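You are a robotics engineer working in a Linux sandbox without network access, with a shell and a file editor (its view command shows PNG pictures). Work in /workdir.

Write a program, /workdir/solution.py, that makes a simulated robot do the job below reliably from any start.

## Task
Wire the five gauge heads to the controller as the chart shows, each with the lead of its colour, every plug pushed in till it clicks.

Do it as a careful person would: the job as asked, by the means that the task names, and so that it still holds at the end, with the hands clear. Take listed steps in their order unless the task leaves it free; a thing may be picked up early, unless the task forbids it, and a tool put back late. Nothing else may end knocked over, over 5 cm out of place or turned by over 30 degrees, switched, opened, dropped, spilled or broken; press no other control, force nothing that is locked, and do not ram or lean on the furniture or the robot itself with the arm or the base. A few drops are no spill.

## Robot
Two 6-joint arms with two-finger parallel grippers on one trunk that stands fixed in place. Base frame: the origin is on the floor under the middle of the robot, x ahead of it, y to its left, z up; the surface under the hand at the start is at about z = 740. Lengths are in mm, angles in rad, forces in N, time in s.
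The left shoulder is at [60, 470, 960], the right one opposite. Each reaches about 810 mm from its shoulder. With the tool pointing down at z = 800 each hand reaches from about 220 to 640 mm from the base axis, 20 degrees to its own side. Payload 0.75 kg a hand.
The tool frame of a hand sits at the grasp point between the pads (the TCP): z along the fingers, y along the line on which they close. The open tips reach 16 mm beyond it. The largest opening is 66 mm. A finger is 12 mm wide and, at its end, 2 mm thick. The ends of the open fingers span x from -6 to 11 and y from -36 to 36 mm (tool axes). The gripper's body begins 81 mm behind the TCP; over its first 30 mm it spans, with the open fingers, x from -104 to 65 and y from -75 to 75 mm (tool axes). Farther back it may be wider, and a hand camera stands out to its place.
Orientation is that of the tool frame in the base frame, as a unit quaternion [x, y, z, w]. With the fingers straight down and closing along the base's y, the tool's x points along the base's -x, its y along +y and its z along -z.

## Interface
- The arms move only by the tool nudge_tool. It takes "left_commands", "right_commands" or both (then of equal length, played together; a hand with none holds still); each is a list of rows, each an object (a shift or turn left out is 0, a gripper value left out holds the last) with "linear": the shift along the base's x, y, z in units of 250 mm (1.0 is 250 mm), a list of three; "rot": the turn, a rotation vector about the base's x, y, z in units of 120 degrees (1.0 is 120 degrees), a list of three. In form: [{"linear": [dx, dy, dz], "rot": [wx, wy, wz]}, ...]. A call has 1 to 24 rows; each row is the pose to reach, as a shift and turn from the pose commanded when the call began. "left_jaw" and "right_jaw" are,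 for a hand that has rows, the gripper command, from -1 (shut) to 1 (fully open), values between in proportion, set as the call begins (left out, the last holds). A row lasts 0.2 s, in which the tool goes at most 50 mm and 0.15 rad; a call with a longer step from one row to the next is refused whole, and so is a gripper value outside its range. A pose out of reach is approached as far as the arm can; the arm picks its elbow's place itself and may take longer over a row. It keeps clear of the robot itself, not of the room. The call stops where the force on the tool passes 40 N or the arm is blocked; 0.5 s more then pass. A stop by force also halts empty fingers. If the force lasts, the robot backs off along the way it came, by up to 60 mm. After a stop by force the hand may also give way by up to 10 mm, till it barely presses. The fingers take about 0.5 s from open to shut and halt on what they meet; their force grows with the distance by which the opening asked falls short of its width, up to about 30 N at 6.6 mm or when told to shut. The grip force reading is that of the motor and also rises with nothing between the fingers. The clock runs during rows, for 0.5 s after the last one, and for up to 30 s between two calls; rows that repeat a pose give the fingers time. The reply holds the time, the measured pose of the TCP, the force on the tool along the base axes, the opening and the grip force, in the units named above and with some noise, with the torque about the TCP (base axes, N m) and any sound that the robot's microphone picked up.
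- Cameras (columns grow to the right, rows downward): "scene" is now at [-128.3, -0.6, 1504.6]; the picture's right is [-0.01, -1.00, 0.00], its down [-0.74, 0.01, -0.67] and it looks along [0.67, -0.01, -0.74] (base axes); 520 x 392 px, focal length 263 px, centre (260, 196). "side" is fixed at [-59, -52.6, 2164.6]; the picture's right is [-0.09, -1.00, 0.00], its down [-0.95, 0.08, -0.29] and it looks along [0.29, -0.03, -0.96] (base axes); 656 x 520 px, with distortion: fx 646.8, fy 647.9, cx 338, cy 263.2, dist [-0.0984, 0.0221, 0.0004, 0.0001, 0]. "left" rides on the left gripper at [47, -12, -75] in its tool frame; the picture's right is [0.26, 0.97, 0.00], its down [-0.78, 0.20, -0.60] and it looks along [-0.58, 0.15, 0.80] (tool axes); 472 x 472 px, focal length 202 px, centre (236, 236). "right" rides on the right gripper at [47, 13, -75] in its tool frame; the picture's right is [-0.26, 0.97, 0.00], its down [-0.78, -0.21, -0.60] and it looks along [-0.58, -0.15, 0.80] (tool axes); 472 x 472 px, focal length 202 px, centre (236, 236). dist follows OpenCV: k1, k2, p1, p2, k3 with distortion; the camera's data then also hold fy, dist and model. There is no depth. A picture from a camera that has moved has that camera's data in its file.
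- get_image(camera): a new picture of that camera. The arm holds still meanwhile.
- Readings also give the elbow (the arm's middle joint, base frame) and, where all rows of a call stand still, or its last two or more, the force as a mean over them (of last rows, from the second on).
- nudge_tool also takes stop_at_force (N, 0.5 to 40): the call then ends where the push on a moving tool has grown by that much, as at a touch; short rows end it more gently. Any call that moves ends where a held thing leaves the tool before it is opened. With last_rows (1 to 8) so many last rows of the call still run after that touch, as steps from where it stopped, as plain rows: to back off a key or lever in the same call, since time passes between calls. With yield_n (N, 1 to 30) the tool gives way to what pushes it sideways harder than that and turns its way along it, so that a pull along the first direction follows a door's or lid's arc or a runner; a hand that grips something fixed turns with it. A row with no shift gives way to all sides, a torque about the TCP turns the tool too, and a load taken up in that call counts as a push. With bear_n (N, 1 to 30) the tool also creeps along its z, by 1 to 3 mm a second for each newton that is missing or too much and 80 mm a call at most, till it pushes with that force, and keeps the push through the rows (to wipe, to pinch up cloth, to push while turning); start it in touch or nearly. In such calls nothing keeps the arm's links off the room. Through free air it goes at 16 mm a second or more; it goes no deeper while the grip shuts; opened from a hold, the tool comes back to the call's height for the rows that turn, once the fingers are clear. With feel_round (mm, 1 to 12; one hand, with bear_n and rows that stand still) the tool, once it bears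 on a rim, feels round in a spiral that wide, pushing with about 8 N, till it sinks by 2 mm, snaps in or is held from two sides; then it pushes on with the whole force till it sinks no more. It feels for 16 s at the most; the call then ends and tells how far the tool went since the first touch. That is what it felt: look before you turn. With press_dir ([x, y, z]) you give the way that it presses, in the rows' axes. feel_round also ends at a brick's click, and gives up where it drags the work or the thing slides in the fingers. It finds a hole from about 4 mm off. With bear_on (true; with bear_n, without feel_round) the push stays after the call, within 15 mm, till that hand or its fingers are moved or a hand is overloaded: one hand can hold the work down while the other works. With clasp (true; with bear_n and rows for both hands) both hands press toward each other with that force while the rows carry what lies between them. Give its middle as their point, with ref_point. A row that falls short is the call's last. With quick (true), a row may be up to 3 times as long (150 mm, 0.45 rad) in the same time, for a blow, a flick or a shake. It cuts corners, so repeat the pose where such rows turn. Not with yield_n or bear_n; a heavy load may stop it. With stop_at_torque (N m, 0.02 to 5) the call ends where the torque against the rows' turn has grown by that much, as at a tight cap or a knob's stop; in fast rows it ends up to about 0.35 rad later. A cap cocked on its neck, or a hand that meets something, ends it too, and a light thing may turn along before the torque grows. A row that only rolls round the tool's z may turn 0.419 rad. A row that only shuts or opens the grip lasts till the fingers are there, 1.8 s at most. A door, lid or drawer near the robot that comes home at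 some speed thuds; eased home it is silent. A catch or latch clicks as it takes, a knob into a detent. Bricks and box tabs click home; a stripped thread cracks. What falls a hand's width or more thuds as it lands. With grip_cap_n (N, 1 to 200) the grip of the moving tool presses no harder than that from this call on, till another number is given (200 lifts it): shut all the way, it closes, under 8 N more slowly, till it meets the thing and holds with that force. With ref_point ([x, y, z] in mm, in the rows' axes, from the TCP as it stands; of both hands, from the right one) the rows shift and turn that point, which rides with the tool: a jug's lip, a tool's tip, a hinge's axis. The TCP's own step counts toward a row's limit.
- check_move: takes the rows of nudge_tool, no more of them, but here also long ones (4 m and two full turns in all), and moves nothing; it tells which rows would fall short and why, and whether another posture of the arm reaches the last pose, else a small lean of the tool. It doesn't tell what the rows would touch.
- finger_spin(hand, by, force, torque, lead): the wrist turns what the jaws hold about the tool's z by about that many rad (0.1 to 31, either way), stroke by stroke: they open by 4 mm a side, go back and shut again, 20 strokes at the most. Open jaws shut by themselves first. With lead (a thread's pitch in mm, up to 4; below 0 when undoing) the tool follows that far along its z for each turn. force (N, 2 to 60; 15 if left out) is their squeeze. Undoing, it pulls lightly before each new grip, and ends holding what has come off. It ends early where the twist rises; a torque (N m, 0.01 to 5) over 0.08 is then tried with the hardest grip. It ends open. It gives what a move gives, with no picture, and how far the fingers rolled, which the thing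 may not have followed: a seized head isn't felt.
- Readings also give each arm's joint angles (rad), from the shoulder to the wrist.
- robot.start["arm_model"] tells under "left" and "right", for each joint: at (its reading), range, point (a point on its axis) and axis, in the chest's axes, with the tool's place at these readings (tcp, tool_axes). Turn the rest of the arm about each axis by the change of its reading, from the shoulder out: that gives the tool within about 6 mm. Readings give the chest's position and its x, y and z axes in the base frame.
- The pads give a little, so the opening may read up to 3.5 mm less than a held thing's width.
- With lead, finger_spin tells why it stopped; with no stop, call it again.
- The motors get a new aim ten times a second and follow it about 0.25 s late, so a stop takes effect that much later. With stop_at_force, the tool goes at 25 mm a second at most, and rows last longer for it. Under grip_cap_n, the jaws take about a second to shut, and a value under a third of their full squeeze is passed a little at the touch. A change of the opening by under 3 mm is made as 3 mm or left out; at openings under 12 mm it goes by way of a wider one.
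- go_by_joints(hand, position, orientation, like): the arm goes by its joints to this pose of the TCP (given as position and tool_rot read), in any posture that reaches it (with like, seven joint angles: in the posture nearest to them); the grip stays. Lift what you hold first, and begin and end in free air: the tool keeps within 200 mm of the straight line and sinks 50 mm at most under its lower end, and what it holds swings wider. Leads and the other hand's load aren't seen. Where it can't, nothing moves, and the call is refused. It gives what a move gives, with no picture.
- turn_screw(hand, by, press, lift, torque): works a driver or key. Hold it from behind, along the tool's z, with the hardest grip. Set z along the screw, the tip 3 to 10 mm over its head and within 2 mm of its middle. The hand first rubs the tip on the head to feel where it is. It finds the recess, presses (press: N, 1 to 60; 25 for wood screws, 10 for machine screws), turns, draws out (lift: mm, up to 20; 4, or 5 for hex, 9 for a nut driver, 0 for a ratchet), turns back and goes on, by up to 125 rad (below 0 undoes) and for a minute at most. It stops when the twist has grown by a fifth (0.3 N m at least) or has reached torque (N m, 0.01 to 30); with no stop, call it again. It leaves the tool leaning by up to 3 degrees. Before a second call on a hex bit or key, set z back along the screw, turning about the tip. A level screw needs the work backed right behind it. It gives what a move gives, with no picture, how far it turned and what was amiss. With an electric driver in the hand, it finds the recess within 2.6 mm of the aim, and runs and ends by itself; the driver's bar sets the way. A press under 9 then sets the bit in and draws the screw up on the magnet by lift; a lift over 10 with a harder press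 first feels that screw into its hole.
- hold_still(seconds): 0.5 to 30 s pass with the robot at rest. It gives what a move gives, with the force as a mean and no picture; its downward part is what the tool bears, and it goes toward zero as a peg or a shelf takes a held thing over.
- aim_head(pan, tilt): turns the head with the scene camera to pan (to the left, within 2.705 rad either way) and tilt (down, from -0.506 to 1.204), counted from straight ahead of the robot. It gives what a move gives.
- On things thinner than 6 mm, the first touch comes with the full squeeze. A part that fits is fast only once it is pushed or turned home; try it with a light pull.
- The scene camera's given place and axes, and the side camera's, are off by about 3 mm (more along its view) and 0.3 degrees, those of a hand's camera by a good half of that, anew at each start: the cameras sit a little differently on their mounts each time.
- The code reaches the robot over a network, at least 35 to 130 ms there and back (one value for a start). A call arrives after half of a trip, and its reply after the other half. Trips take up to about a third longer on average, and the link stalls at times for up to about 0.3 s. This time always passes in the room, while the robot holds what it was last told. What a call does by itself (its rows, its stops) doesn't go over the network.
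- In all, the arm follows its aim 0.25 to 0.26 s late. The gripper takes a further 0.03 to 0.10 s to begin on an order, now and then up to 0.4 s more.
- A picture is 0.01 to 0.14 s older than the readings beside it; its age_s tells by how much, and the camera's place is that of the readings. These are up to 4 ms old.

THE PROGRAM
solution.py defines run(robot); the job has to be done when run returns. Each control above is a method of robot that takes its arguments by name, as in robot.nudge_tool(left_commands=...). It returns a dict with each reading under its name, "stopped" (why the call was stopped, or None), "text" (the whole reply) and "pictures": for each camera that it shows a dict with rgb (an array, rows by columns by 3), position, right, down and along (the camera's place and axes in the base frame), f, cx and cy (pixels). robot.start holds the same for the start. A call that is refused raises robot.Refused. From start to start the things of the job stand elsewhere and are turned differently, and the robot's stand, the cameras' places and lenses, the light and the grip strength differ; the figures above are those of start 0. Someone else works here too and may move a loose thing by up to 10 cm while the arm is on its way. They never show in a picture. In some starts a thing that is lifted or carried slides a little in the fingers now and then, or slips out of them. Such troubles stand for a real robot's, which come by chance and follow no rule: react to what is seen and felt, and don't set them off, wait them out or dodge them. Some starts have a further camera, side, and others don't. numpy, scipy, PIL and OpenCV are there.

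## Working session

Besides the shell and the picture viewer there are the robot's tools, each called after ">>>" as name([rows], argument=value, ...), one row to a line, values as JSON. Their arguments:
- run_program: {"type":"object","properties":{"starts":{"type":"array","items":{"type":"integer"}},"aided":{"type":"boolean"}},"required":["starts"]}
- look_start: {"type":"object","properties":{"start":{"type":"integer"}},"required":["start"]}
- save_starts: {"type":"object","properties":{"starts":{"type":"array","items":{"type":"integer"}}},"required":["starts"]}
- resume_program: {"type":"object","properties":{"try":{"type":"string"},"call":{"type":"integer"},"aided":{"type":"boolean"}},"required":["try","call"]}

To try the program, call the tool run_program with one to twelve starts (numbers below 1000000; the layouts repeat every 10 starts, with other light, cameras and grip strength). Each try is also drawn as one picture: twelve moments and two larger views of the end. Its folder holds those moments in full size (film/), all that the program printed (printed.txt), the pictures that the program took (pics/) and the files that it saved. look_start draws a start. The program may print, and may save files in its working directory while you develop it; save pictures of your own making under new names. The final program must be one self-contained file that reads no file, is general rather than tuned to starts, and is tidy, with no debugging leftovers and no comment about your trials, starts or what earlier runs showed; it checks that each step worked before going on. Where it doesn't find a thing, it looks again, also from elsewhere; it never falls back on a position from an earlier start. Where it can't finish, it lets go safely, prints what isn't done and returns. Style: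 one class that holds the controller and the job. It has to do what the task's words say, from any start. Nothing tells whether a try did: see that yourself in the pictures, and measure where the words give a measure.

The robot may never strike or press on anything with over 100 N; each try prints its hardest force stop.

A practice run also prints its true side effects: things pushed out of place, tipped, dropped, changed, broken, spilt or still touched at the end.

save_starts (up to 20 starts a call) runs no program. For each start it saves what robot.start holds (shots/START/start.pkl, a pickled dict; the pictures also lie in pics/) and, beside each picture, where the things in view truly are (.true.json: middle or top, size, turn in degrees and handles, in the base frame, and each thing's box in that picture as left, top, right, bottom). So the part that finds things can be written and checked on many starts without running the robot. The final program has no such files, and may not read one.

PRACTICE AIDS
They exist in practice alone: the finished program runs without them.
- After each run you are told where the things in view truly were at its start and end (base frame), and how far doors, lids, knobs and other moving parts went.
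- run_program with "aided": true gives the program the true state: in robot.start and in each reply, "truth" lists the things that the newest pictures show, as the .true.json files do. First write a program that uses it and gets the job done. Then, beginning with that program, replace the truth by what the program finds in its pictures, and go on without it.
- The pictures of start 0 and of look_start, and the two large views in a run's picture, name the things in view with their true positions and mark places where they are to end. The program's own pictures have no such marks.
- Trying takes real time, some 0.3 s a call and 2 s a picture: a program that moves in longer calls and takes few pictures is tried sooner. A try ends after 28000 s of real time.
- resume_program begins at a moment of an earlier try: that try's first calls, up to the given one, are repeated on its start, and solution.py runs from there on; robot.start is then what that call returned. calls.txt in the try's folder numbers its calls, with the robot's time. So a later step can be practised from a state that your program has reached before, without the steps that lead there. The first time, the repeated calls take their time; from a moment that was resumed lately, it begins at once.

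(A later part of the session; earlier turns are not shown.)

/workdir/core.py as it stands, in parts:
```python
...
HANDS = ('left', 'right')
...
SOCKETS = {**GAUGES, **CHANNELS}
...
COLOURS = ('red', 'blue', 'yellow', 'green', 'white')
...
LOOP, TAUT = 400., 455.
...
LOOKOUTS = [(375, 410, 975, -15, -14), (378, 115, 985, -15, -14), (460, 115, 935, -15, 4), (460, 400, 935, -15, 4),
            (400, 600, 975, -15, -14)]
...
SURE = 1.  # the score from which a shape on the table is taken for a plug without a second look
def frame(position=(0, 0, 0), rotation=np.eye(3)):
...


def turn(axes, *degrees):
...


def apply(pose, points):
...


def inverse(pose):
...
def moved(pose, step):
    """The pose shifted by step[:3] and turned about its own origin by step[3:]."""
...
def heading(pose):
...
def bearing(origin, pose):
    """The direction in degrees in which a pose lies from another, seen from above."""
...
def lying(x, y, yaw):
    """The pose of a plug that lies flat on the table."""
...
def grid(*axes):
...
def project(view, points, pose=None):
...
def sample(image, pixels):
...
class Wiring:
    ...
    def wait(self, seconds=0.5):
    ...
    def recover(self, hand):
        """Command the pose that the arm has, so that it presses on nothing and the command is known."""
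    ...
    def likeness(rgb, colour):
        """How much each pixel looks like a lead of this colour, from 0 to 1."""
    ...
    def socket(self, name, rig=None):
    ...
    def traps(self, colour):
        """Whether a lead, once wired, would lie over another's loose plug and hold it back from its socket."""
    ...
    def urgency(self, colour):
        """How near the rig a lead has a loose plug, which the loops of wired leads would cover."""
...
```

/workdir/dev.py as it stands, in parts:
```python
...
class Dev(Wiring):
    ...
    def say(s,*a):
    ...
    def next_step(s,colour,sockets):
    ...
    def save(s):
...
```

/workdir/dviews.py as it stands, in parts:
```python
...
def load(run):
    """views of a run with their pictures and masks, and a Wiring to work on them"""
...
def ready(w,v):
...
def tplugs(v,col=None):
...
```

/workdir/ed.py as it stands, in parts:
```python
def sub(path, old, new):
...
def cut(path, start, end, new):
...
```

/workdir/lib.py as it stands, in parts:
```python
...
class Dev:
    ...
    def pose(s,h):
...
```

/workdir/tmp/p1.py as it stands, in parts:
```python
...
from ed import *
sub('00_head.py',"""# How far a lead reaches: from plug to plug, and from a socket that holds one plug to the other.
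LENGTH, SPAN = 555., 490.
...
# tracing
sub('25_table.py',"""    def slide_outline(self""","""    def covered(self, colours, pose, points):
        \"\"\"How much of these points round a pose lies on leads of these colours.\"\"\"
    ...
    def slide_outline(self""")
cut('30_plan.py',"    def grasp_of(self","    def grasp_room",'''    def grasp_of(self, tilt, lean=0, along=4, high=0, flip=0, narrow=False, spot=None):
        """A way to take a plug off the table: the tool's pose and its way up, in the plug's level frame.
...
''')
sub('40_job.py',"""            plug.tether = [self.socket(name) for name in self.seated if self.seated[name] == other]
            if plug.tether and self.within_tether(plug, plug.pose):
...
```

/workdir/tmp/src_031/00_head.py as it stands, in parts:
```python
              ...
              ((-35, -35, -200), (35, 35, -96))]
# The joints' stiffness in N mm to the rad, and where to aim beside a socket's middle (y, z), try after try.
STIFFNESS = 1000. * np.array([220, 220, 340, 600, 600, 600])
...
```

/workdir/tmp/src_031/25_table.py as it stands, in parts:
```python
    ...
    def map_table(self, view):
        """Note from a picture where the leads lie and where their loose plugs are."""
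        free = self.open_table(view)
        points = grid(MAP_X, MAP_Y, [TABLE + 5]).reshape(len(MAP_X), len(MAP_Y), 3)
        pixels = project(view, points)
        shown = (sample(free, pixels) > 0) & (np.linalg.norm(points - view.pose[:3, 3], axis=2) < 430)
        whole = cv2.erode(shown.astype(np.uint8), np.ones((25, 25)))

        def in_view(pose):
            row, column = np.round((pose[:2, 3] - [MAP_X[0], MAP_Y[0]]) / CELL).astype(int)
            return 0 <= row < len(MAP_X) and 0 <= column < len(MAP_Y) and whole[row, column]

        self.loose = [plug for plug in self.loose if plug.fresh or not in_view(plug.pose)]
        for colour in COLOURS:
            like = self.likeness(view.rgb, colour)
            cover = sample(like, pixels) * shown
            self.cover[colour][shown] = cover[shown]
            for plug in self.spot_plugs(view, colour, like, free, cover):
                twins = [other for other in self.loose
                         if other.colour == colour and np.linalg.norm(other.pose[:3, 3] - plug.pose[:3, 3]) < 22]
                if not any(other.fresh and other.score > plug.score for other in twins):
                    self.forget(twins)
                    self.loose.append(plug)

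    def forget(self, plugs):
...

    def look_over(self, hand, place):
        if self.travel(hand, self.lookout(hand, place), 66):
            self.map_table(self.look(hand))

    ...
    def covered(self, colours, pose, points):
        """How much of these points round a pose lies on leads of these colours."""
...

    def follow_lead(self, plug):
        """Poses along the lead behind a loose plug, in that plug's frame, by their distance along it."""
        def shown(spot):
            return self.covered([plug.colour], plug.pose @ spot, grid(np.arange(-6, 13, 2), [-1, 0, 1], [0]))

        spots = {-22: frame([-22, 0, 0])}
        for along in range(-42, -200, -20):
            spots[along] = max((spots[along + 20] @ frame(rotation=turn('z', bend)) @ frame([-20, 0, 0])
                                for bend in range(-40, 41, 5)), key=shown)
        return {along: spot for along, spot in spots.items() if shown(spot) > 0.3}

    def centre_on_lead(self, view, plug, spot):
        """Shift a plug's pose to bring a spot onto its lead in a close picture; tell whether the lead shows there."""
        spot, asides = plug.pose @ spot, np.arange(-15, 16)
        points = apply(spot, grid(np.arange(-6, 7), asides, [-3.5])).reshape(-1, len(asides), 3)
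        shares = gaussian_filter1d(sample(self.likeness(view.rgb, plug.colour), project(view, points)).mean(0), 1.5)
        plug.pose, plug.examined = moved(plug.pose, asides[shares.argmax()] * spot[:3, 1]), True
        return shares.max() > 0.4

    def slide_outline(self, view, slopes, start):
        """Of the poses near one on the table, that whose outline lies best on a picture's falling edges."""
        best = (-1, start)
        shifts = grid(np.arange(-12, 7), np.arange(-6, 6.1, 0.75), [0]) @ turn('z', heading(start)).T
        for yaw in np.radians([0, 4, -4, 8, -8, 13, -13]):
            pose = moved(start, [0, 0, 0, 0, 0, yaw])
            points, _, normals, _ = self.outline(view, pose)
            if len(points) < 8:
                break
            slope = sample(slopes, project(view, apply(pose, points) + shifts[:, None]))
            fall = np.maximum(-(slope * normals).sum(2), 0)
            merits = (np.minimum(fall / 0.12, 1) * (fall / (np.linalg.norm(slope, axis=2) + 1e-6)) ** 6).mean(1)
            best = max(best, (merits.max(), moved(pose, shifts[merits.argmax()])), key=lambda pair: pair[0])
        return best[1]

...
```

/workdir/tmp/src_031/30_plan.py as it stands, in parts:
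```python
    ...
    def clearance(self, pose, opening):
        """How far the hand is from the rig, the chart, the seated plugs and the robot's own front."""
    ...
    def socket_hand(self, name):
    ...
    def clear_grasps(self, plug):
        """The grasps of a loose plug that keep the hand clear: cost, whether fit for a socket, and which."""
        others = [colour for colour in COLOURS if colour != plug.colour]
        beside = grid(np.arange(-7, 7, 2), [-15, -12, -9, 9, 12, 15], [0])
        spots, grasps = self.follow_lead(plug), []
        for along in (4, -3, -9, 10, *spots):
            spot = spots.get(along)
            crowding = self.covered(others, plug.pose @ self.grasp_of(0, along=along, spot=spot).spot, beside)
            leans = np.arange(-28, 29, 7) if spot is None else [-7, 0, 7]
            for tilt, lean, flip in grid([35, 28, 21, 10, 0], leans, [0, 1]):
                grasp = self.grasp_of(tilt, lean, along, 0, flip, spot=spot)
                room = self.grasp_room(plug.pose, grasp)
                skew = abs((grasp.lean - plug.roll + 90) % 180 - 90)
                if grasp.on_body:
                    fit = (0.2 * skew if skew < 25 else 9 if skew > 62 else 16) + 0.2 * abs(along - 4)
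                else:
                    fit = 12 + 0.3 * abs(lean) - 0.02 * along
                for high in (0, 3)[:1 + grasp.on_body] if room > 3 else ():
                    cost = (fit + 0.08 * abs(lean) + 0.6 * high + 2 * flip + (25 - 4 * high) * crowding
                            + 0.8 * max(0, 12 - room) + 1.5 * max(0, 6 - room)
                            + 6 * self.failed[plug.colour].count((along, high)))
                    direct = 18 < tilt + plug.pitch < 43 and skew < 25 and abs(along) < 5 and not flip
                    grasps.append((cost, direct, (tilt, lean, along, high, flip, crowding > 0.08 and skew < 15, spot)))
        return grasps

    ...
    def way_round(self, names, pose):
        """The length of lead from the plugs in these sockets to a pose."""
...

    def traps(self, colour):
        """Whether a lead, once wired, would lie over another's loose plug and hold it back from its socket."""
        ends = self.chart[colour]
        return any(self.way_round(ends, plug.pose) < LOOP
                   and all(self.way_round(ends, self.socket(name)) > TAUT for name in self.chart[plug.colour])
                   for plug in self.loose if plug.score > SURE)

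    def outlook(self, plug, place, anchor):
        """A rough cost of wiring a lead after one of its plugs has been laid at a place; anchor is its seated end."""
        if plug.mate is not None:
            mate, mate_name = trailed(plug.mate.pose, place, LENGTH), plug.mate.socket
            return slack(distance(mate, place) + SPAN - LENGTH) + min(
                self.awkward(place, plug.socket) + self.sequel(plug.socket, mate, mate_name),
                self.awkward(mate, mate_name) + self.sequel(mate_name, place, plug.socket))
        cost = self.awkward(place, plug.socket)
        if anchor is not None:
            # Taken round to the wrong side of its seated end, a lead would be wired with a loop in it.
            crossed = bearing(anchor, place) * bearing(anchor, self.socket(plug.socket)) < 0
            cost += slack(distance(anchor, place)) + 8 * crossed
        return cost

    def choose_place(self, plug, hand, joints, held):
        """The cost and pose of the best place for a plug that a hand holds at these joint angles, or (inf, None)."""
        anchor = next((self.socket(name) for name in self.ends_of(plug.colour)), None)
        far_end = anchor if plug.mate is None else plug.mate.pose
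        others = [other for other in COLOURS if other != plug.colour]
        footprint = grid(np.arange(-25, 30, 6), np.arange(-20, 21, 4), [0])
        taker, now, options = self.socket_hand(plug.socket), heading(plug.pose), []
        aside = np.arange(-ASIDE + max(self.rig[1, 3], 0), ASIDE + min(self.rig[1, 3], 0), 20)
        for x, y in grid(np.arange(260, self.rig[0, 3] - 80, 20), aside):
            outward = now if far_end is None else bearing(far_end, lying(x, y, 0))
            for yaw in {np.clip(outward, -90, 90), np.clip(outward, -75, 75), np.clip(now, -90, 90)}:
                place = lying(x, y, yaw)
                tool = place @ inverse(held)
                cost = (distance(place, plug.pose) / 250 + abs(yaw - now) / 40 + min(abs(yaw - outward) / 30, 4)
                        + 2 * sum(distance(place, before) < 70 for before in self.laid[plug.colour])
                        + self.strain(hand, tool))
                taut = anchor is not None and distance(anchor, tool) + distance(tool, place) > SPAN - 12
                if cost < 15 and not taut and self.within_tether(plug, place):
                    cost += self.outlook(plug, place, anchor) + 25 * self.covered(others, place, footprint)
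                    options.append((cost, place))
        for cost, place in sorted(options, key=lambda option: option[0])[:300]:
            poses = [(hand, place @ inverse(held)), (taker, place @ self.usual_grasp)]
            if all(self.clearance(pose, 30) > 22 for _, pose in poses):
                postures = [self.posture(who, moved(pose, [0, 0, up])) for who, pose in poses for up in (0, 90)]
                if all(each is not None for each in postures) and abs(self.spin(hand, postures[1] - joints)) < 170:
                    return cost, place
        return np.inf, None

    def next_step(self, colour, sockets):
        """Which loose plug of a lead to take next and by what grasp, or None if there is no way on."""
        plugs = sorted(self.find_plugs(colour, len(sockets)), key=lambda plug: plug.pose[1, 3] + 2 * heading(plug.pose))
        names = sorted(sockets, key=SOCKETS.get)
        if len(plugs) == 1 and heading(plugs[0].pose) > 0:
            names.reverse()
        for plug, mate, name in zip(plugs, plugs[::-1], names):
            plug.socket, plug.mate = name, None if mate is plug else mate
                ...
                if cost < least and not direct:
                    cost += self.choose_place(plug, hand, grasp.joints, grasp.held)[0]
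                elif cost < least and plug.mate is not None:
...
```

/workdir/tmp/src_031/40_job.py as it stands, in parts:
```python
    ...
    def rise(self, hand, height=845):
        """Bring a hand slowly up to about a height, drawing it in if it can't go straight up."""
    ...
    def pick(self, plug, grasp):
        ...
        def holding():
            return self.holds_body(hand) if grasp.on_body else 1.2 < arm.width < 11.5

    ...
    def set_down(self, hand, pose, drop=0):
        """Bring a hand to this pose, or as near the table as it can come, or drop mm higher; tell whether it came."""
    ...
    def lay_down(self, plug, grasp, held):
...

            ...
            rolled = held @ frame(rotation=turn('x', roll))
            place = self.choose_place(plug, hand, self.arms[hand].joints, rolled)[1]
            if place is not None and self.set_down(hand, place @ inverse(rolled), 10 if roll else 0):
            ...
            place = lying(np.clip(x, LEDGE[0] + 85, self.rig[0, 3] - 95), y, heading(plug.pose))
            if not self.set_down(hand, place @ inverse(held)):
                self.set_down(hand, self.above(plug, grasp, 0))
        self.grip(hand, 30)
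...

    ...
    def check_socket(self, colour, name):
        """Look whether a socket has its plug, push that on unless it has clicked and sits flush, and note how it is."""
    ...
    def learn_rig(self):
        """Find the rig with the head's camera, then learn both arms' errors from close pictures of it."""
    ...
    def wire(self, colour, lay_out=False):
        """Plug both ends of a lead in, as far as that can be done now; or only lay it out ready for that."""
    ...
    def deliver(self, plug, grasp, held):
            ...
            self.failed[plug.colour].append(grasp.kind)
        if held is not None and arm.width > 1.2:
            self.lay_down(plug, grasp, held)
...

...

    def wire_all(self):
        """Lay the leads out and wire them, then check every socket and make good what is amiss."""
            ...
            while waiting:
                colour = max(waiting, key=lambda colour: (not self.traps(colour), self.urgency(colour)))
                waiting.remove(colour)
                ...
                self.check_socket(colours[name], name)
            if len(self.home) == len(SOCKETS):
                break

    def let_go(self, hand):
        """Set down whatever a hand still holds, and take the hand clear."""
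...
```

```bash
cd /workdir; cat e13.py; grep -l "PLAN.*along -[0-9][0-9]" runs/0{26,27,28,29,30,32}*/log.txt; grep -h "PLAN.*along -[0-9][0-9]" runs/0{26,27,28,29,30,32}*/log.txt | cut -c1-140; sed -n 730,737p runs/032_start13178/calls.txt
```

```text
CHART={'red': ('A', 'CH2'), 'blue': ('B', 'CH4'), 'yellow': ('C', 'CH1'), 'green': ('D', 'CH5'), 'white': ('E', 'CH3')}
def run(robot):
    t=robot.start['clock']; n=138 if t>1000 else 130
    w=Dev(SimpleNamespace(start=pickle.load(open(f'/workdir/shots/{n}/start.pkl','rb')))); w.trace=[]; w.robot=robot; w.reply=robot.start
    w.chart=CHART; w.wait()
    colours={name:c for c in CHART for name in CHART[c]}
    try:
        w.seated={k:colours[k] for k in (['C'] if n==130 else set(SOCKETS)-{'CH2','B'})}; w.home=set(w.seated)
        for h in HANDS: w.recover(h); w.rise(h)
        w.learn_rig()
        for h in HANDS:
            for p in LOOKOUTS[1:4]: w.look_over(h,p)
        for c in (['yellow'] if n==130 else ['red','blue']): w.wire(c)
        for name in sorted(w.seated,key=SOCKETS.get): w.check_socket(colours[name],name)
        for h in HANDS: w.let_go(h)
    except Exception: w.say(traceback.format_exc()); print('ERR')
    w.say('END',w.seated); print(len(w.seated),len(w.home)); w.save()
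runs/026_start130/log.txt
runs/027_start130/log.txt
runs/028_start138/log.txt
runs/029_start138/log.txt
runs/032_start13178/log.txt
[78 t427 r140] PLAN yellow CH1 (536,-387,-60 r0) right move tilt 35 lean 0 along -182 high 0 flip 0 open 19 cost 18.5
[65 t489 r117] PLAN yellow CH1 (533,-384,-58 r0) right move tilt 28 lean 0 along -182 high 0 flip 0 open 19 cost 16.8
[65 t1285 r129] PLAN red CH2 (488,-36,32 r0) right move tilt 10 lean 0 along -82 high 0 flip 0 open 19 cost 13.6
[423 t1911 r1138] PLAN blue B (508,190,-56 r0) left move tilt 21 lean 0 along -122 high 0 flip 0 open 19 cost 15.0
[431 t1922 r1162] PLAN blue B (509,190,-56 r0) left move tilt 21 lean 0 along -102 high 0 flip 0 open 19 cost 21.4
[439 t1933 r1182] PLAN blue B (508,190,-55 r0) left move tilt 21 lean 0 along -122 high 0 flip 0 open 19 cost 21.1
[447 t1944 r1209] PLAN blue B (508,190,-55 r0) left move tilt 10 lean -7 along -182 high 0 flip 0 open 19 cost 19.6
[737 t868 r1583] PLAN red CH2 (517,87,76 r0) left move tilt 21 lean 0 along -182 high 0 flip 0 open 19 cost 16.2
730 863.4 s hold_still
731 863.4 s get_image
732 864.5 s nudge_tool
733 865.5 s hold_still
734 865.6 s get_image
735 867.2 s nudge_tool
736 868.2 s hold_still
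737 868.3 s get_image
```

>>> save_starts(starts=[13178])

```text
shots/13178: start.pkl, pics/000_scene.true.json, pics/000_right.true.json, pics/000_left.true.json, pics/000_side.true.json
```

```bash
cd /workdir; for r in 026_start130 027_start130 028_start138 029_start138; do echo $r; bash sm.sh $r; done; grep -A7 "PLAN.*along -[0-9][0-9]" runs/029_start138/log.txt | grep -e PLAN -e close -e grip -e LAID -e place| cut -c1-150
```

```text
026_start130
65:yCH1(523,-395,-66)m l21 a10 78:yCH1(536,-387,-60)m a-182 >(420,-400) 95:yCH1(480,-373,-49)d l7 * 
027_start130
65:yCH1(533,-384,-58)m a-182 >(420,-400) 83:yCH1(478,-375,-50)d l7 miss S S S * 
028_start138
65:rCH2(488,-36,32)m a-82 >(340,-180) 83:HEARD thud 211:rCH2(364,-154,-87)d notseen notseen 345:rCH2(360,-162,-80)d a-3 350:rCH2(357,-162,-75)d l-21 a-3 notseen >(360,-155) 407:rCH2(381,-158,-96)d 412:rCH2(373,-166,-62)d l-28 453:rCH2(381,-158,-97)d a-3 465:TETHER red ['CH3', 'E'] >(380,-180) 509:rCH2(378,-162,-92)d a-3 514:rCH2(376,-165,-76)m l7 a10 560:rCH2(379,-155,-93)d a-3 565:rCH2(372,-174,-68)m l7 a-9 578:rCH2(375,-166,-76)d a-3 583:rCH2(375,-162,-88)d l14 a-3 >(380,-200) 639:rCH2(365,-189,-108)d a-3 645:PLAN blue None 
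029_start138
192:rCH2(359,-162,-78)d 197:rCH2(358,-156,-75)m l-7 >(360,-160) 276:rCH2(370,-167,-105)d 281:rCH2(364,-158,-87)m l-14 >(280,-160) 298:rCH2(298,-172,-92)d a-3 303:rCH2(299,-166,-94)m a-3 >(360,-160) 328:rCH2(375,-169,-66)d 333:rCH2(377,-170,-69)d l-14 >(380,-180) 350:rCH2(401,-178,-60)d a-3 355:rCH2(400,-174,-65)m l-7 a10 >(280,-160) 372:rCH2(279,-160,-119)d l-7 377:rCH2(279,-157,-121)d l-21 S * 423:bB(508,190,-56)m a-122 notseen 431:bB(509,190,-56)m a-102 notseen 439:bB(508,190,-55)m a-122 notseen 447:bB(508,190,-55)m l-7 a-182 457:HEARD pop, pop >(400,360) 465:bB(459,356,-31)d * miss miss 
[423 t1911 r1138] PLAN blue B (508,190,-56 r0) left move tilt 21 lean 0 along -122 high 0 flip 0 open 19 cost 15.0
[427 t1917 r1151] close False lead [444.8 273.2 747. ] [8.9 0.  0. ] shift [  2.31 -14.82]
[431 t1922 r1162]   place [400. 360. 747.] [75.  0.  0.] cost 5.3 0.2s
[431 t1922 r1162] PLAN blue B (509,190,-56 r0) left move tilt 21 lean 0 along -102 high 0 flip 0 open 19 cost 21.4
[435 t1928 r1171] close False lead [466.1 276.  747. ] [-30.8   0.    0. ] shift [ -7.68 -12.89]
[439 t1933 r1182]   place [380. 320. 747.] [-54.8   0.    0. ] cost 5.3 0.2s
[439 t1933 r1182] PLAN blue B (508,190,-55 r0) left move tilt 21 lean 0 along -122 high 0 flip 0 open 19 cost 21.1
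[443 t1939 r1197] close False lead [444.9 271.8 747. ] [10.2  0.   0. ] shift [  2.64 -14.77]
[447 t1944 r1209]   place [400. 360. 747.] [-55.   0.   0.] cost 5.0 0.1s
[447 t1944 r1209] PLAN blue B (508,190,-55 r0) left move tilt 10 lean -7 along -182 high 0 flip 0 open 19 cost 19.6
[451 t1952 r1224] close True lead [432.3 216.7 747. ] [90.  0.  0.] shift [-1.  0.]
[455 t1957 r1251] grip left 0 -> 1.3 at [432.  215.2 762.5] F [13.1, -6.2, 0.1]
[456 t1958 r1261]   place [400. 360. 747.] [-55.   0.   0.] cost 5.0 0.1s
[460 t1964 r1304] grip left 30 -> 30.1 at [396.8 387.1 768.7] F [3.6, -2.9, 5.1]
[460 t1964 r1304] LAID blue [400. 360. 747.] [-55.   0.   0.]
```

```bash
cd /workdir; cat > t48.py <<'E'
from dviews import *
import sys
chart = {'red': ('A', 'CH2'), 'blue': ('B', 'CH4'), 'yellow': ('C', 'CH1'), 'green': ('D', 'CH5'), 'white': ('E', 'CH3')}
for run in sys.argv[1:]:
    w,V=load(run); w.chart=chart; states={}
    for v in V:
        if v.camera=='scene' and v.rig is not None and len(v.seated)%2==0: states[len(v.seated)]=v
    print(run,'rig y %.0f'%w.rig[1,3])
    for k,v in states.items():
        if k>4: continue
        w.seated=v.seated
        w.loose=[SimpleNamespace(colour=c,pose=p,score=1.2) for c,p,t in tplugs(v) if c not in v.seated.values()]
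        out=''
        for c in COLOURS:
            if c in v.seated.values(): continue
            und=[]
            for p in w.loose:
                for n in chart[c]:
                    x,y=apply(inverse(w.socket(n)),p.pose[:3,3])[:2]
                    if p.colour!=c and x>-170 and abs(y)<40: und.append(f'{p.colour[0]}{x:.0f}/{y:.0f}')
            out+=f"  {c[0]}:u{w.urgency(c):.0f}{'T' if w.traps(c) else ''}{und if und else ''}"
        print('   ',k,out.replace("'",''))
E
python t48.py 032_start5170 032_start6171 032_start7172 032_start8173 032_start9174 032_start10175 032_start11176 032_start12177 032_start13178 032_start14179 030_start143 030_start148
```

```text
032_start5170 rig y -109
    0   r:u414T[g-96/-32]  b:u224[y-121/-10]  y:u502  g:u424[r-108/-39]  w:u288[r-108/31, g-96/10]
    2   r:u414T[g-95/-32]  b:u224  g:u425[r-108/-39]  w:u288[r-108/31, g-95/10]
    4   r:u414  b:u224  w:u285[r-108/31]
032_start6171 rig y -62
    0   r:u410[y-53/-13]  b:u310[g-102/34]  y:u462  g:u413  w:u272[r-104/2, y-53/29, g-102/-8]
    2   r:u410  b:u310[g-102/34]  g:u413  w:u272[r-104/2, g-102/-8]
    4   r:u410  b:u289  w:u272[r-104/2]
032_start7172 rig y -59
    0   r:u305[y-71/-23]  b:u207  y:u448  g:u312  w:u289[y-71/19]
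    2   r:u305  b:u207  g:u312  w:u287
    4   r:u338  b:u207  w:u287
032_start8173 rig y -162
    0   r:u442  b:u254  y:u420  g:u341[r-74/-14]  w:u288[y-97/1]
    2   r:u438  b:u254  g:u341[r-78/0]  w:u288
    4   b:u254  g:u342  w:u288
032_start9174 rig y -54
    0   r:u341[y-114/-38]  b:u284[g-78/21]  y:u404  g:u441  w:u250[y-114/4, g-78/-21]
    2   r:u341[y-141/-29]  b:u284  y:u377  w:u250[y-141/13]
    4   r:u332  b:u284  w:u250
032_start10175 rig y -59
    0   r:u357[y-64/39]  b:u264[r-165/-7, g-98/30]  y:u458  g:u424  w:u336[g-98/-12]
    2   r:u357  b:u264[r-165/-8, g-98/30]  g:u424  w:u336[g-98/-12]
    4   r:u357  b:u263[r-165/-7]  w:u336
032_start11176 rig y -10
    0   r:u350[y-140/20]  b:u222[g-83/16]  y:u391  g:u428[r-161/19]  w:u257[y-120/22, g-83/-26]
    2   r:u349[y-127/-18]  b:u222[r-162/1]  y:u384  w:u257[y-127/24]
    4   r:u349  b:u222[r-162/2]  w:u257
032_start12177 rig y -105
    0   r:u325T[g-83/-35]  b:u305[y-44/-3]  y:u470  g:u430[y-44/39]  w:u320[g-83/7]
    2   r:u325T[g-90/-35]  b:u305  g:u424  w:u320[g-90/7]
    4   r:u325  b:u305  w:u317
032_start13178 rig y -57
    0   r:u471[y-87/-12, g-143/-38]  b:u306[r-44/24]  y:u429  g:u373  w:u262[y-87/30, g-143/4]
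    2   b:u306  y:u429  g:u367  w:u262[y-87/30]
    4   b:u306  g:u380  w:u262
032_start14179 rig y 41
    0   r:u338[y-67/-20, g-144/-36]  b:u225  y:u446  g:u369  w:u288[y-67/22, g-144/6]
    2   r:u338[g-144/-36]  b:u225  g:u369  w:u288[g-144/6]
    4   r:u338  b:u225  w:u288
030_start143 rig y -162
    0   r:u441[y-62/-39]  b:u253[y-62/31]  y:u456  g:u338[r-76/6]  w:u288[y-101/-35]
    2   r:u448  b:u253  g:u338[r-69/22]  w:u288
    4   b:u253  g:u338  w:u288
030_start148 rig y -58
    0   r:u318[y-92/-14, g-139/-37]  b:u305  y:u425  g:u378  w:u263[y-92/28, g-139/5]
    2   r:u318[g-139/-37]  b:u261  g:u378  w:u263[g-139/5]
    4   r:u318  b:u261  w:u263
```

```bash
cd /workdir; python - <<'E'
from ed import *
cut('30_plan.py','    def traps(self, colour):','    def outlook(','''    def traps(self, colour, plug):
        """Whether a lead, once wired, would run over another's loose plug by a socket, or hold it back from its own."""
        ends = self.chart[colour]
        offsets = np.array([apply(inverse(self.socket(name)), plug.pose[:3, 3]) for name in ends])
        return (((offsets[:, 0] > -150) & (np.abs(offsets[:, 1]) < 30)).any()
                or self.way_round(ends, plug.pose) < LOOP
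                and all(self.way_round(ends, self.socket(name)) > TAUT for name in self.chart[plug.colour]))

''')
sub('40_job.py','''    def wire_all(self):''','''    def precedence(self, colour):
        """Leads that would trap no other's plug go first, and of those the most urgent."""
        others = [plug for plug in self.loose if plug.colour != colour and plug.score > SURE]
        return not any(self.traps(colour, plug) for plug in others), self.urgency(colour)

    def wire_all(self):''')
sub('40_job.py','''key=lambda colour: (not self.traps(colour), self.urgency(colour)))''','''key=self.precedence)''')
# towing
sub('30_plan.py','''    def choose_place(self, plug, hand, joints, held):
        """The cost and pose of the best place for a plug that a hand holds at these joint angles, or (inf, None)."""
        anchor =''','''    def choose_place(self, plug, grasp, joints, held):
        """The cost and pose of the best place for a plug that is held at these joint angles, or (inf, None)."""
        hand = grasp.hand
        anchor =''')
sub('30_plan.py','''            for yaw in {np.clip(outward, -90, 90), np.clip(outward, -75, 75), np.clip(now, -90, 90)}:
''','''            yaws = {np.clip(outward, -90, 90), np.clip(outward, -75, 75), np.clip(now, -90, 90)}
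            # A plug that is towed by its lead ends with its nose pointing back the way it came.
            for yaw in yaws if grasp.on_body else [bearing(lying(x, y, 0), plug.pose)]:
''')
sub('30_plan.py','self.choose_place(plug, hand, grasp.joints, grasp.held)','self.choose_place(plug, grasp, grasp.joints, grasp.held)')
sub('40_job.py','self.choose_place(plug, hand, self.arms[hand].joints, rolled)','self.choose_place(plug, grasp, self.arms[hand].joints, rolled)')
sub('30_plan.py','''        spots, grasps = self.follow_lead(plug), []
''','''        spots, grasps = {along: inverse(plug.pose) @ spot for along, spot in plug.lead.items()}, []
''')
cut('25_table.py','    def follow_lead(self, plug):','    def slide_outline(','''    def follow_lead(self, plug):
        """Poses along the lead behind a loose plug, by their distance along it."""
        def shown(spot):
            return self.covered([plug.colour], spot, grid(np.arange(-6, 13, 2), [-1, 0, 1], [0]))

        spots = {-22: plug.pose @ frame([-22, 0, 0])}
        for along in range(-42, -250, -20):
            spots[along] = max((spots[along + 20] @ frame(rotation=turn('z', bend)) @ frame([-20, 0, 0])
                                for bend in range(-40, 41, 5)), key=shown)
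        return {along: spot for along, spot in spots.items() if shown(spot) > 0.3}

    def centre_on_lead(self, view, plug, spot):
        """Shift a plug's pose to bring a spot onto its lead in a close picture; tell whether the lead shows there."""
        spot, asides = plug.pose @ spot, np.arange(-30, 31)
        points = apply(spot, grid(np.arange(-6, 7), asides, [-3.5])).reshape(-1, len(asides), 3)
        shares = gaussian_filter1d(sample(self.likeness(view.rgb, plug.colour), project(view, points)).mean(0), 1.5)
        if shares.max() > 0.3:
            plug.pose, plug.examined = moved(plug.pose, asides[shares.argmax()] * spot[:3, 1]), True
        return shares.max() > 0.3

''')
sub('25_table.py','''                    self.forget(twins)
''','''                    plug.lead = self.follow_lead(plug)
                    self.forget(twins)
''')
E
sed -n '/def wire(/,/def deliver/p' src/40_job.py
```

```text
    def wire(self, colour, lay_out=False):
        """Plug both ends of a lead in, as far as that can be done now; or only lay it out ready for that."""
        self.missed = []
        for _ in range(4 if lay_out else 14):
            empty = [name for name in self.chart[colour] if name not in self.seated]
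            step = self.next_step(colour, empty) if empty else None
            if step is None or lay_out and step[1].direct:
                return
            plug, grasp = step
            expected = SimpleNamespace(**vars(plug))
            there = self.approach(plug, grasp)
            if not there:
                self.missed.append(expected)
            elif self.lies_otherwise(plug, expected, grasp):
                self.go(grasp.hand, self.above(expected, grasp, 90), pace=25)
                continue
            held = self.pick(plug, grasp) if there else None
            if held is None:
                self.failed[colour].append(grasp.kind)
                self.withdraw(grasp.hand)
            else:
                self.deliver(plug, grasp, held)
            for other in self.loose:
                other.fresh, other.tether = False, []

    def deliver(self, plug, grasp, held):
```

```bash
cd /workdir; grep -h "grip [a-z]* 0 -> " runs/0[0-3]*/log.txt | sed -E 's/.*-> ([-0-9.]+) .*/\1/' | awk '$1<11' | sort -n | tr '\n' ' '; python - <<'E'
from ed import *
sub('40_job.py','''            for other in self.loose:
                other.fresh, other.tether = False, []
''','''            self.outdate()
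''')
sub('40_job.py','''            if len(self.home) == len(SOCKETS):
                break
''','''            if len(self.home) == len(SOCKETS):
                break
            self.outdate()
''')
sub('25_table.py','''    def look_over(self, hand, place):''','''    def outdate(self):
        """Note that the loose plugs may have shifted since they were seen."""
        for plug in self.loose:
            plug.fresh, plug.tether = False, []

    def look_over(self, hand, place):''')
E
cat > e14.py <<'E'
CHART={'red': ('A', 'CH2'), 'blue': ('B', 'CH4'), 'yellow': ('C', 'CH1'), 'green': ('D', 'CH5'), 'white': ('E', 'CH3')}
def run(robot):
    w=Dev(SimpleNamespace(start=pickle.load(open('/workdir/shots/13178/start.pkl','rb')))); w.trace=[]; w.robot=robot; w.reply=robot.start
    w.chart=CHART; w.wait()
    colours={name:c for c in CHART for name in CHART[c]}
    try:
        w.seated={k:colours[k] for k in set(SOCKETS)-{'CH2'}}; w.home=set(w.seated)
        for h in HANDS: w.recover(h); w.rise(h)
        w.learn_rig()
        for h in HANDS:
            for p in LOOKOUTS[1:4]: w.look_over(h,p)
        w.wire('red')
        for name in sorted(SOCKETS,key=SOCKETS.get): w.check_socket(colours[name],name)
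        for h in HANDS: w.let_go(h)
    except Exception: w.say(traceback.format_exc()); print('ERR')
    w.say('END',w.seated); print(len(w.seated),len(w.home)); w.save()
E
cat > t49.py <<'E'
from dviews import *
import sys
np.set_printoptions(precision=1,suppress=True,linewidth=200)
chart = {'red': ('A', 'CH2'), 'blue': ('B', 'CH4'), 'yellow': ('C', 'CH1'), 'green': ('D', 'CH5'), 'white': ('E', 'CH3')}
for run,ns,col,names in (('032_start13178',[737,745],'red',['CH2']),('027_start130',range(50,66),'yellow',['CH1']),('028_start138',range(40,66),'red',['CH2']),('029_start138',range(415,424),'blue',['B'])):
    w,V=load(run); w.chart=chart; w.look_over=lambda *a:None
    for v in V:
        if v.n in ns and getattr(v,'kind','')=='survey': ready(w,v); w.map_table(v)
    for k in range(4):
        st=w.next_step(col,names)
        if st is None: print(run,None); break
        p,g=st
        if k==0: print(run,p.pose[:2,3],'%.0f'%heading(p.pose),{a:s[:2,3].round().tolist() for a,s in p.lead.items()})
        c,pl=w.choose_place(p,g,g.joints,g.held)
        print('  ',g.hand,g.kind,g.tilt,g.lean,g.flip,'%.1f'%g.cost,'tool',(p.pose@g.pose)[:2,3],'%.0f'%heading(p.pose@g.spot),'->',None if pl is None else ((pl@inverse(g.held))[:2,3],pl[:2,3],round(heading(pl))),'%.1f'%c)
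        w.failed[col].append(g.kind)
E
python build.py dev.py e14.py; python t49.py
```

```text
0.0 0.0 0.0 0.0 0.0 0.0 0.0 0.0 0.0 0.0 0.0 0.0 0.0 0.0 0.0 0.0 0.0 0.0 0.0 0.0 0.0 0.0 0.0 0.0 0.0 0.0 0.0 0.0 1.3 2.4 2.6 2.9 3.0 3.1 3.3 3.3 6.8 032_start13178 None
027_start130 [ 532.9 -384.4] -58 {-22: [521.0, -366.0], -42: [510.0, -349.0], -62: [500.0, -332.0], -82: [491.0, -314.0], -102: [481.0, -296.0], -122: [475.0, -277.0], -142: [468.0, -259.0], -162: [460.0, -240.0], -182: [451.0, -223.0], -202: [440.0, -206.0], -222: [428.0, -190.0], -242: [419.0, -172.0]}
   right (-202, 0) 10 0 0 16.3 tool [ 438.7 -203.3] -58 -> (array([317.4, -95.9]), array([ 440., -260.]), -53) 11.4
   right (-182, 0) 28 0 0 16.8 tool [ 447.4 -215.7] -63 -> (array([ 313.9, -138.3]), array([ 440., -280.]), -48) 10.8
   right (-122, 0) 0 7 0 17.8 tool [ 474.  -277.8] -73 -> (array([ 358.9, -188.9]), array([ 440., -280.]), -48) 10.8
   right (-162, 0) 28 7 0 18.8 tool [ 455.8 -233.8] -68 -> (array([ 327.1, -153.2]), array([ 440., -280.]), -48) 10.8
028_start138 [488.  -36.4] 32 {-22: [469.0, -48.0], -42: [453.0, -60.0], -62: [436.0, -70.0], -82: [422.0, -85.0], -102: [410.0, -101.0], -122: [393.0, -111.0], -182: [359.0, -73.0], -202: [361.0, -53.0], -222: [367.0, -34.0], -242: [379.0, -19.0]}
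   right (-82, 0) 10 0 0 13.6 tool [420.4 -86.9] 47 -> (array([296.1,  -7.3]), array([380., -20.]), -9) 13.8
   right (-62, 0) 21 0 0 13.9 tool [431.1 -73.4] 32 -> (array([ 339.2, -110.2]), array([400., -80.]), 26) 12.2
028_start138 None
029_start138 [508.2 189.8] -56 {-22: [496.0, 208.0], -42: [490.0, 227.0], -62: [488.0, 247.0], -82: [482.0, 266.0], -102: [465.0, 276.0], -122: [445.0, 273.0]}
   left (-122, 0) 21 0 0 15.0 tool [439.  272.2] 9 -> (array([298.8, 119.1]), array([420., 160.]), 19) 20.9
   left (-102, 0) 21 0 0 19.8 tool [459.5 279.3] -31 -> (array([312.7, 168.1]), array([420., 180.]), 6) 17.7
   left (-122, 0) 21 0 0 21.0 tool [439.  272.2] 9 -> (array([298.8, 119.1]), array([420., 160.]), 19) 20.9
   left (-82, 0) 35 7 0 21.9 tool [477.3 274.4] -71 -> (array([308.9, 208.6]), array([400., 200.]), -5) 15.6
```

```bash
cd /workdir; python - <<'E'
from ed import *
sub('30_plan.py','''        taker, now, options = self.socket_hand(plug.socket), heading(plug.pose), []
''','''        taker, now, options = self.socket_hand(plug.socket) if grasp.on_body else hand, heading(plug.pose), []
''')
sub('40_job.py','else 1.2 < arm.width < 11.5','else EMPTY < arm.width < 11.5')
sub('40_job.py','if held is not None and arm.width > 1.2:','if held is not None and arm.width > EMPTY:')
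sub('00_head.py','''# The joints' stiffness''','''EMPTY = 0.6  # the opening under which shut fingers hold nothing
# The joints' stiffness''')
sub('40_job.py','''            if not self.set_down(hand, place @ inverse(held)):
''','''            if self.clearance(place @ inverse(held), 30) < 3 or not self.set_down(hand, place @ inverse(held)):
''')
E
python build.py dev.py e14.py; python t49.py
```

```text
032_start13178 [517.1  86.9] 76 {-22: [512.0, 65.0], -42: [504.0, 47.0], -62: [493.0, 31.0], -82: [483.0, 13.0], -102: [480.0, -7.0], -122: [470.0, -24.0], -142: [457.0, -39.0], -162: [437.0, -41.0], -182: [419.0, -31.0], -202: [405.0, -17.0], -222: [390.0, -4.0], -242: [375.0, 9.0]}
   left (-182, 0) 21 0 0 16.2 tool [413.9 -28.4] -29 -> (array([309.3, 371.8]), array([420., 220.]), -54) 42.5
032_start13178 None
027_start130 [ 532.9 -384.4] -58 {-22: [521.0, -366.0], -42: [510.0, -349.0], -62: [500.0, -332.0], -82: [491.0, -314.0], -102: [481.0, -296.0], -122: [475.0, -277.0], -142: [468.0, -259.0], -162: [460.0, -240.0], -182: [451.0, -223.0], -202: [440.0, -206.0], -222: [428.0, -190.0], -242: [419.0, -172.0]}
   right (-202, 0) 10 0 0 16.3 tool [ 438.7 -203.3] -58 -> (array([317.4, -95.9]), array([ 440., -260.]), -53) 11.4
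   right (-182, 0) 28 0 0 16.8 tool [ 447.4 -215.7] -63 -> (array([ 313.9, -138.3]), array([ 440., -280.]), -48) 10.8
   right (-122, 0) 0 7 0 17.8 tool [ 474.  -277.8] -73 -> (array([ 358.9, -188.9]), array([ 440., -280.]), -48) 10.8
   right (-162, 0) 28 7 0 18.8 tool [ 455.8 -233.8] -68 -> (array([ 327.1, -153.2]), array([ 440., -280.]), -48) 10.8
028_start138 [488.  -36.4] 32 {-22: [469.0, -48.0], -42: [453.0, -60.0], -62: [436.0, -70.0], -82: [422.0, -85.0], -102: [410.0, -101.0], -122: [393.0, -111.0], -182: [359.0, -73.0], -202: [361.0, -53.0], -222: [367.0, -34.0], -242: [379.0, -19.0]}
   right (-82, 0) 10 0 0 13.6 tool [420.4 -86.9] 47 -> (array([296.1,  -7.3]), array([380., -20.]), -9) 13.8
   right (-62, 0) 21 0 0 13.9 tool [431.1 -73.4] 32 -> (array([ 339.2, -110.2]), array([400., -80.]), 26) 12.2
   left (-222, 0) 21 0 0 17.0 tool [368.7 -28.6] -108 -> (array([318.4, 304. ]), array([420., 100.]), -64) 38.7
   right (-122, 0) 10 0 0 17.0 tool [ 390.5 -112.5] 32 -> (array([298.6,   9.3]), array([420., -20.]), -14) 17.7
029_start138 [508.2 189.8] -56 {-22: [496.0, 208.0], -42: [490.0, 227.0], -62: [488.0, 247.0], -82: [482.0, 266.0], -102: [465.0, 276.0], -122: [445.0, 273.0]}
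   left (-122, 0) 21 0 0 15.0 tool [439.  272.2] 9 -> (array([298.8, 119.1]), array([420., 160.]), 19) 20.9
   left (-102, 0) 21 0 0 19.8 tool [459.5 279.3] -31 -> (array([312.7, 168.1]), array([420., 180.]), 6) 17.7
   left (-122, 0) 21 0 0 21.0 tool [439.  272.2] 9 -> (array([298.8, 119.1]), array([420., 160.]), 19) 20.9
   left (-82, 0) 35 7 0 21.9 tool [477.3 274.4] -71 -> (array([308.9, 208.6]), array([400., 200.]), -5) 15.6
```

```bash
cd /workdir && ls && ls src tmp | head -100 && wc -l src/* && cat e14.py
```

```text
atlas.py
ba.py
ba2.py
ba3.py
build.py
cl.py
core.py
dev.py
dviews.py
e1.py
e10.py
e11.py
e12.py
e13.py
e14.py
e2.py
e3.py
e4.py
e5.py
e6.py
e7.py
e8.py
e9.py
ecommon.py
ed.py
front.py
geo.py
ink.png
kin.py
last.py
lib.py
lsv.py
mk.sh
pics
plugfit.py
runs
shots
sm.sh
solution.py
src
start0
t1.py
t10.py
t11.py
t12.py
t13.py
t14.py
t15.py
t16.py
t17.py
t18.py
t19.py
t2.py
t20.py
t21.py
t22.py
t23.py
t24.py
t25.py
t26.py
t27.py
t28.py
t29.py
t3.py
t30.py
t31.py
t32.py
t33.py
t34.py
t35.py
t36.py
t37.py
t38.py
t39.py
t4.py
t40.py
t41.py
t42.py
t43.py
t44.py
t45.py
t46.py
t47.py
t48.py
t49.py
t5.py
t6.py
t7.py
t8.py
t9.py
tmp
tools.py
unused.py
viewrun.py
vw.py
src:
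00_head.py
10_arm.py
20_see.py
22_chart.py
25_table.py
30_plan.py
40_job.py

tmp:
a.png
a.txt
b.png
b.txt
ba0.pkl
ba1.pkl
c.png
cen.pkl
ch1.py
fits.pkl
insp120.png
insp128.png
o1
o2
p1.py
r1.txt
r2.txt
solution_017.py
solution_031.py
src_014
src_024
src_030
src_031
src_ctx4
src_pre_tidy
std_left.png
std_right.png
tidy.py
tr_195.png
tr_239.png
tr_291.png
tr_979.png
  170 src/00_head.py
  213 src/10_arm.py
  327 src/20_see.py
   69 src/22_chart.py
  205 src/25_table.py
  245 src/30_plan.py
  458 src/40_job.py
 1687 total
CHART={'red': ('A', 'CH2'), 'blue': ('B', 'CH4'), 'yellow': ('C', 'CH1'), 'green': ('D', 'CH5'), 'white': ('E', 'CH3')}
def run(robot):
    w=Dev(SimpleNamespace(start=pickle.load(open('/workdir/shots/13178/start.pkl','rb')))); w.trace=[]; w.robot=robot; w.reply=robot.start
    w.chart=CHART; w.wait()
    colours={name:c for c in CHART for name in CHART[c]}
    try:
        w.seated={k:colours[k] for k in set(SOCKETS)-{'CH2'}}; w.home=set(w.seated)
        for h in HANDS: w.recover(h); w.rise(h)
        w.learn_rig()
        for h in HANDS:
            for p in LOOKOUTS[1:4]: w.look_over(h,p)
        w.wire('red')
        for name in sorted(SOCKETS,key=SOCKETS.get): w.check_socket(colours[name],name)
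        for h in HANDS: w.let_go(h)
    except Exception: w.say(traceback.format_exc()); print('ERR')
    w.say('END',w.seated); print(len(w.seated),len(w.home)); w.save()
```

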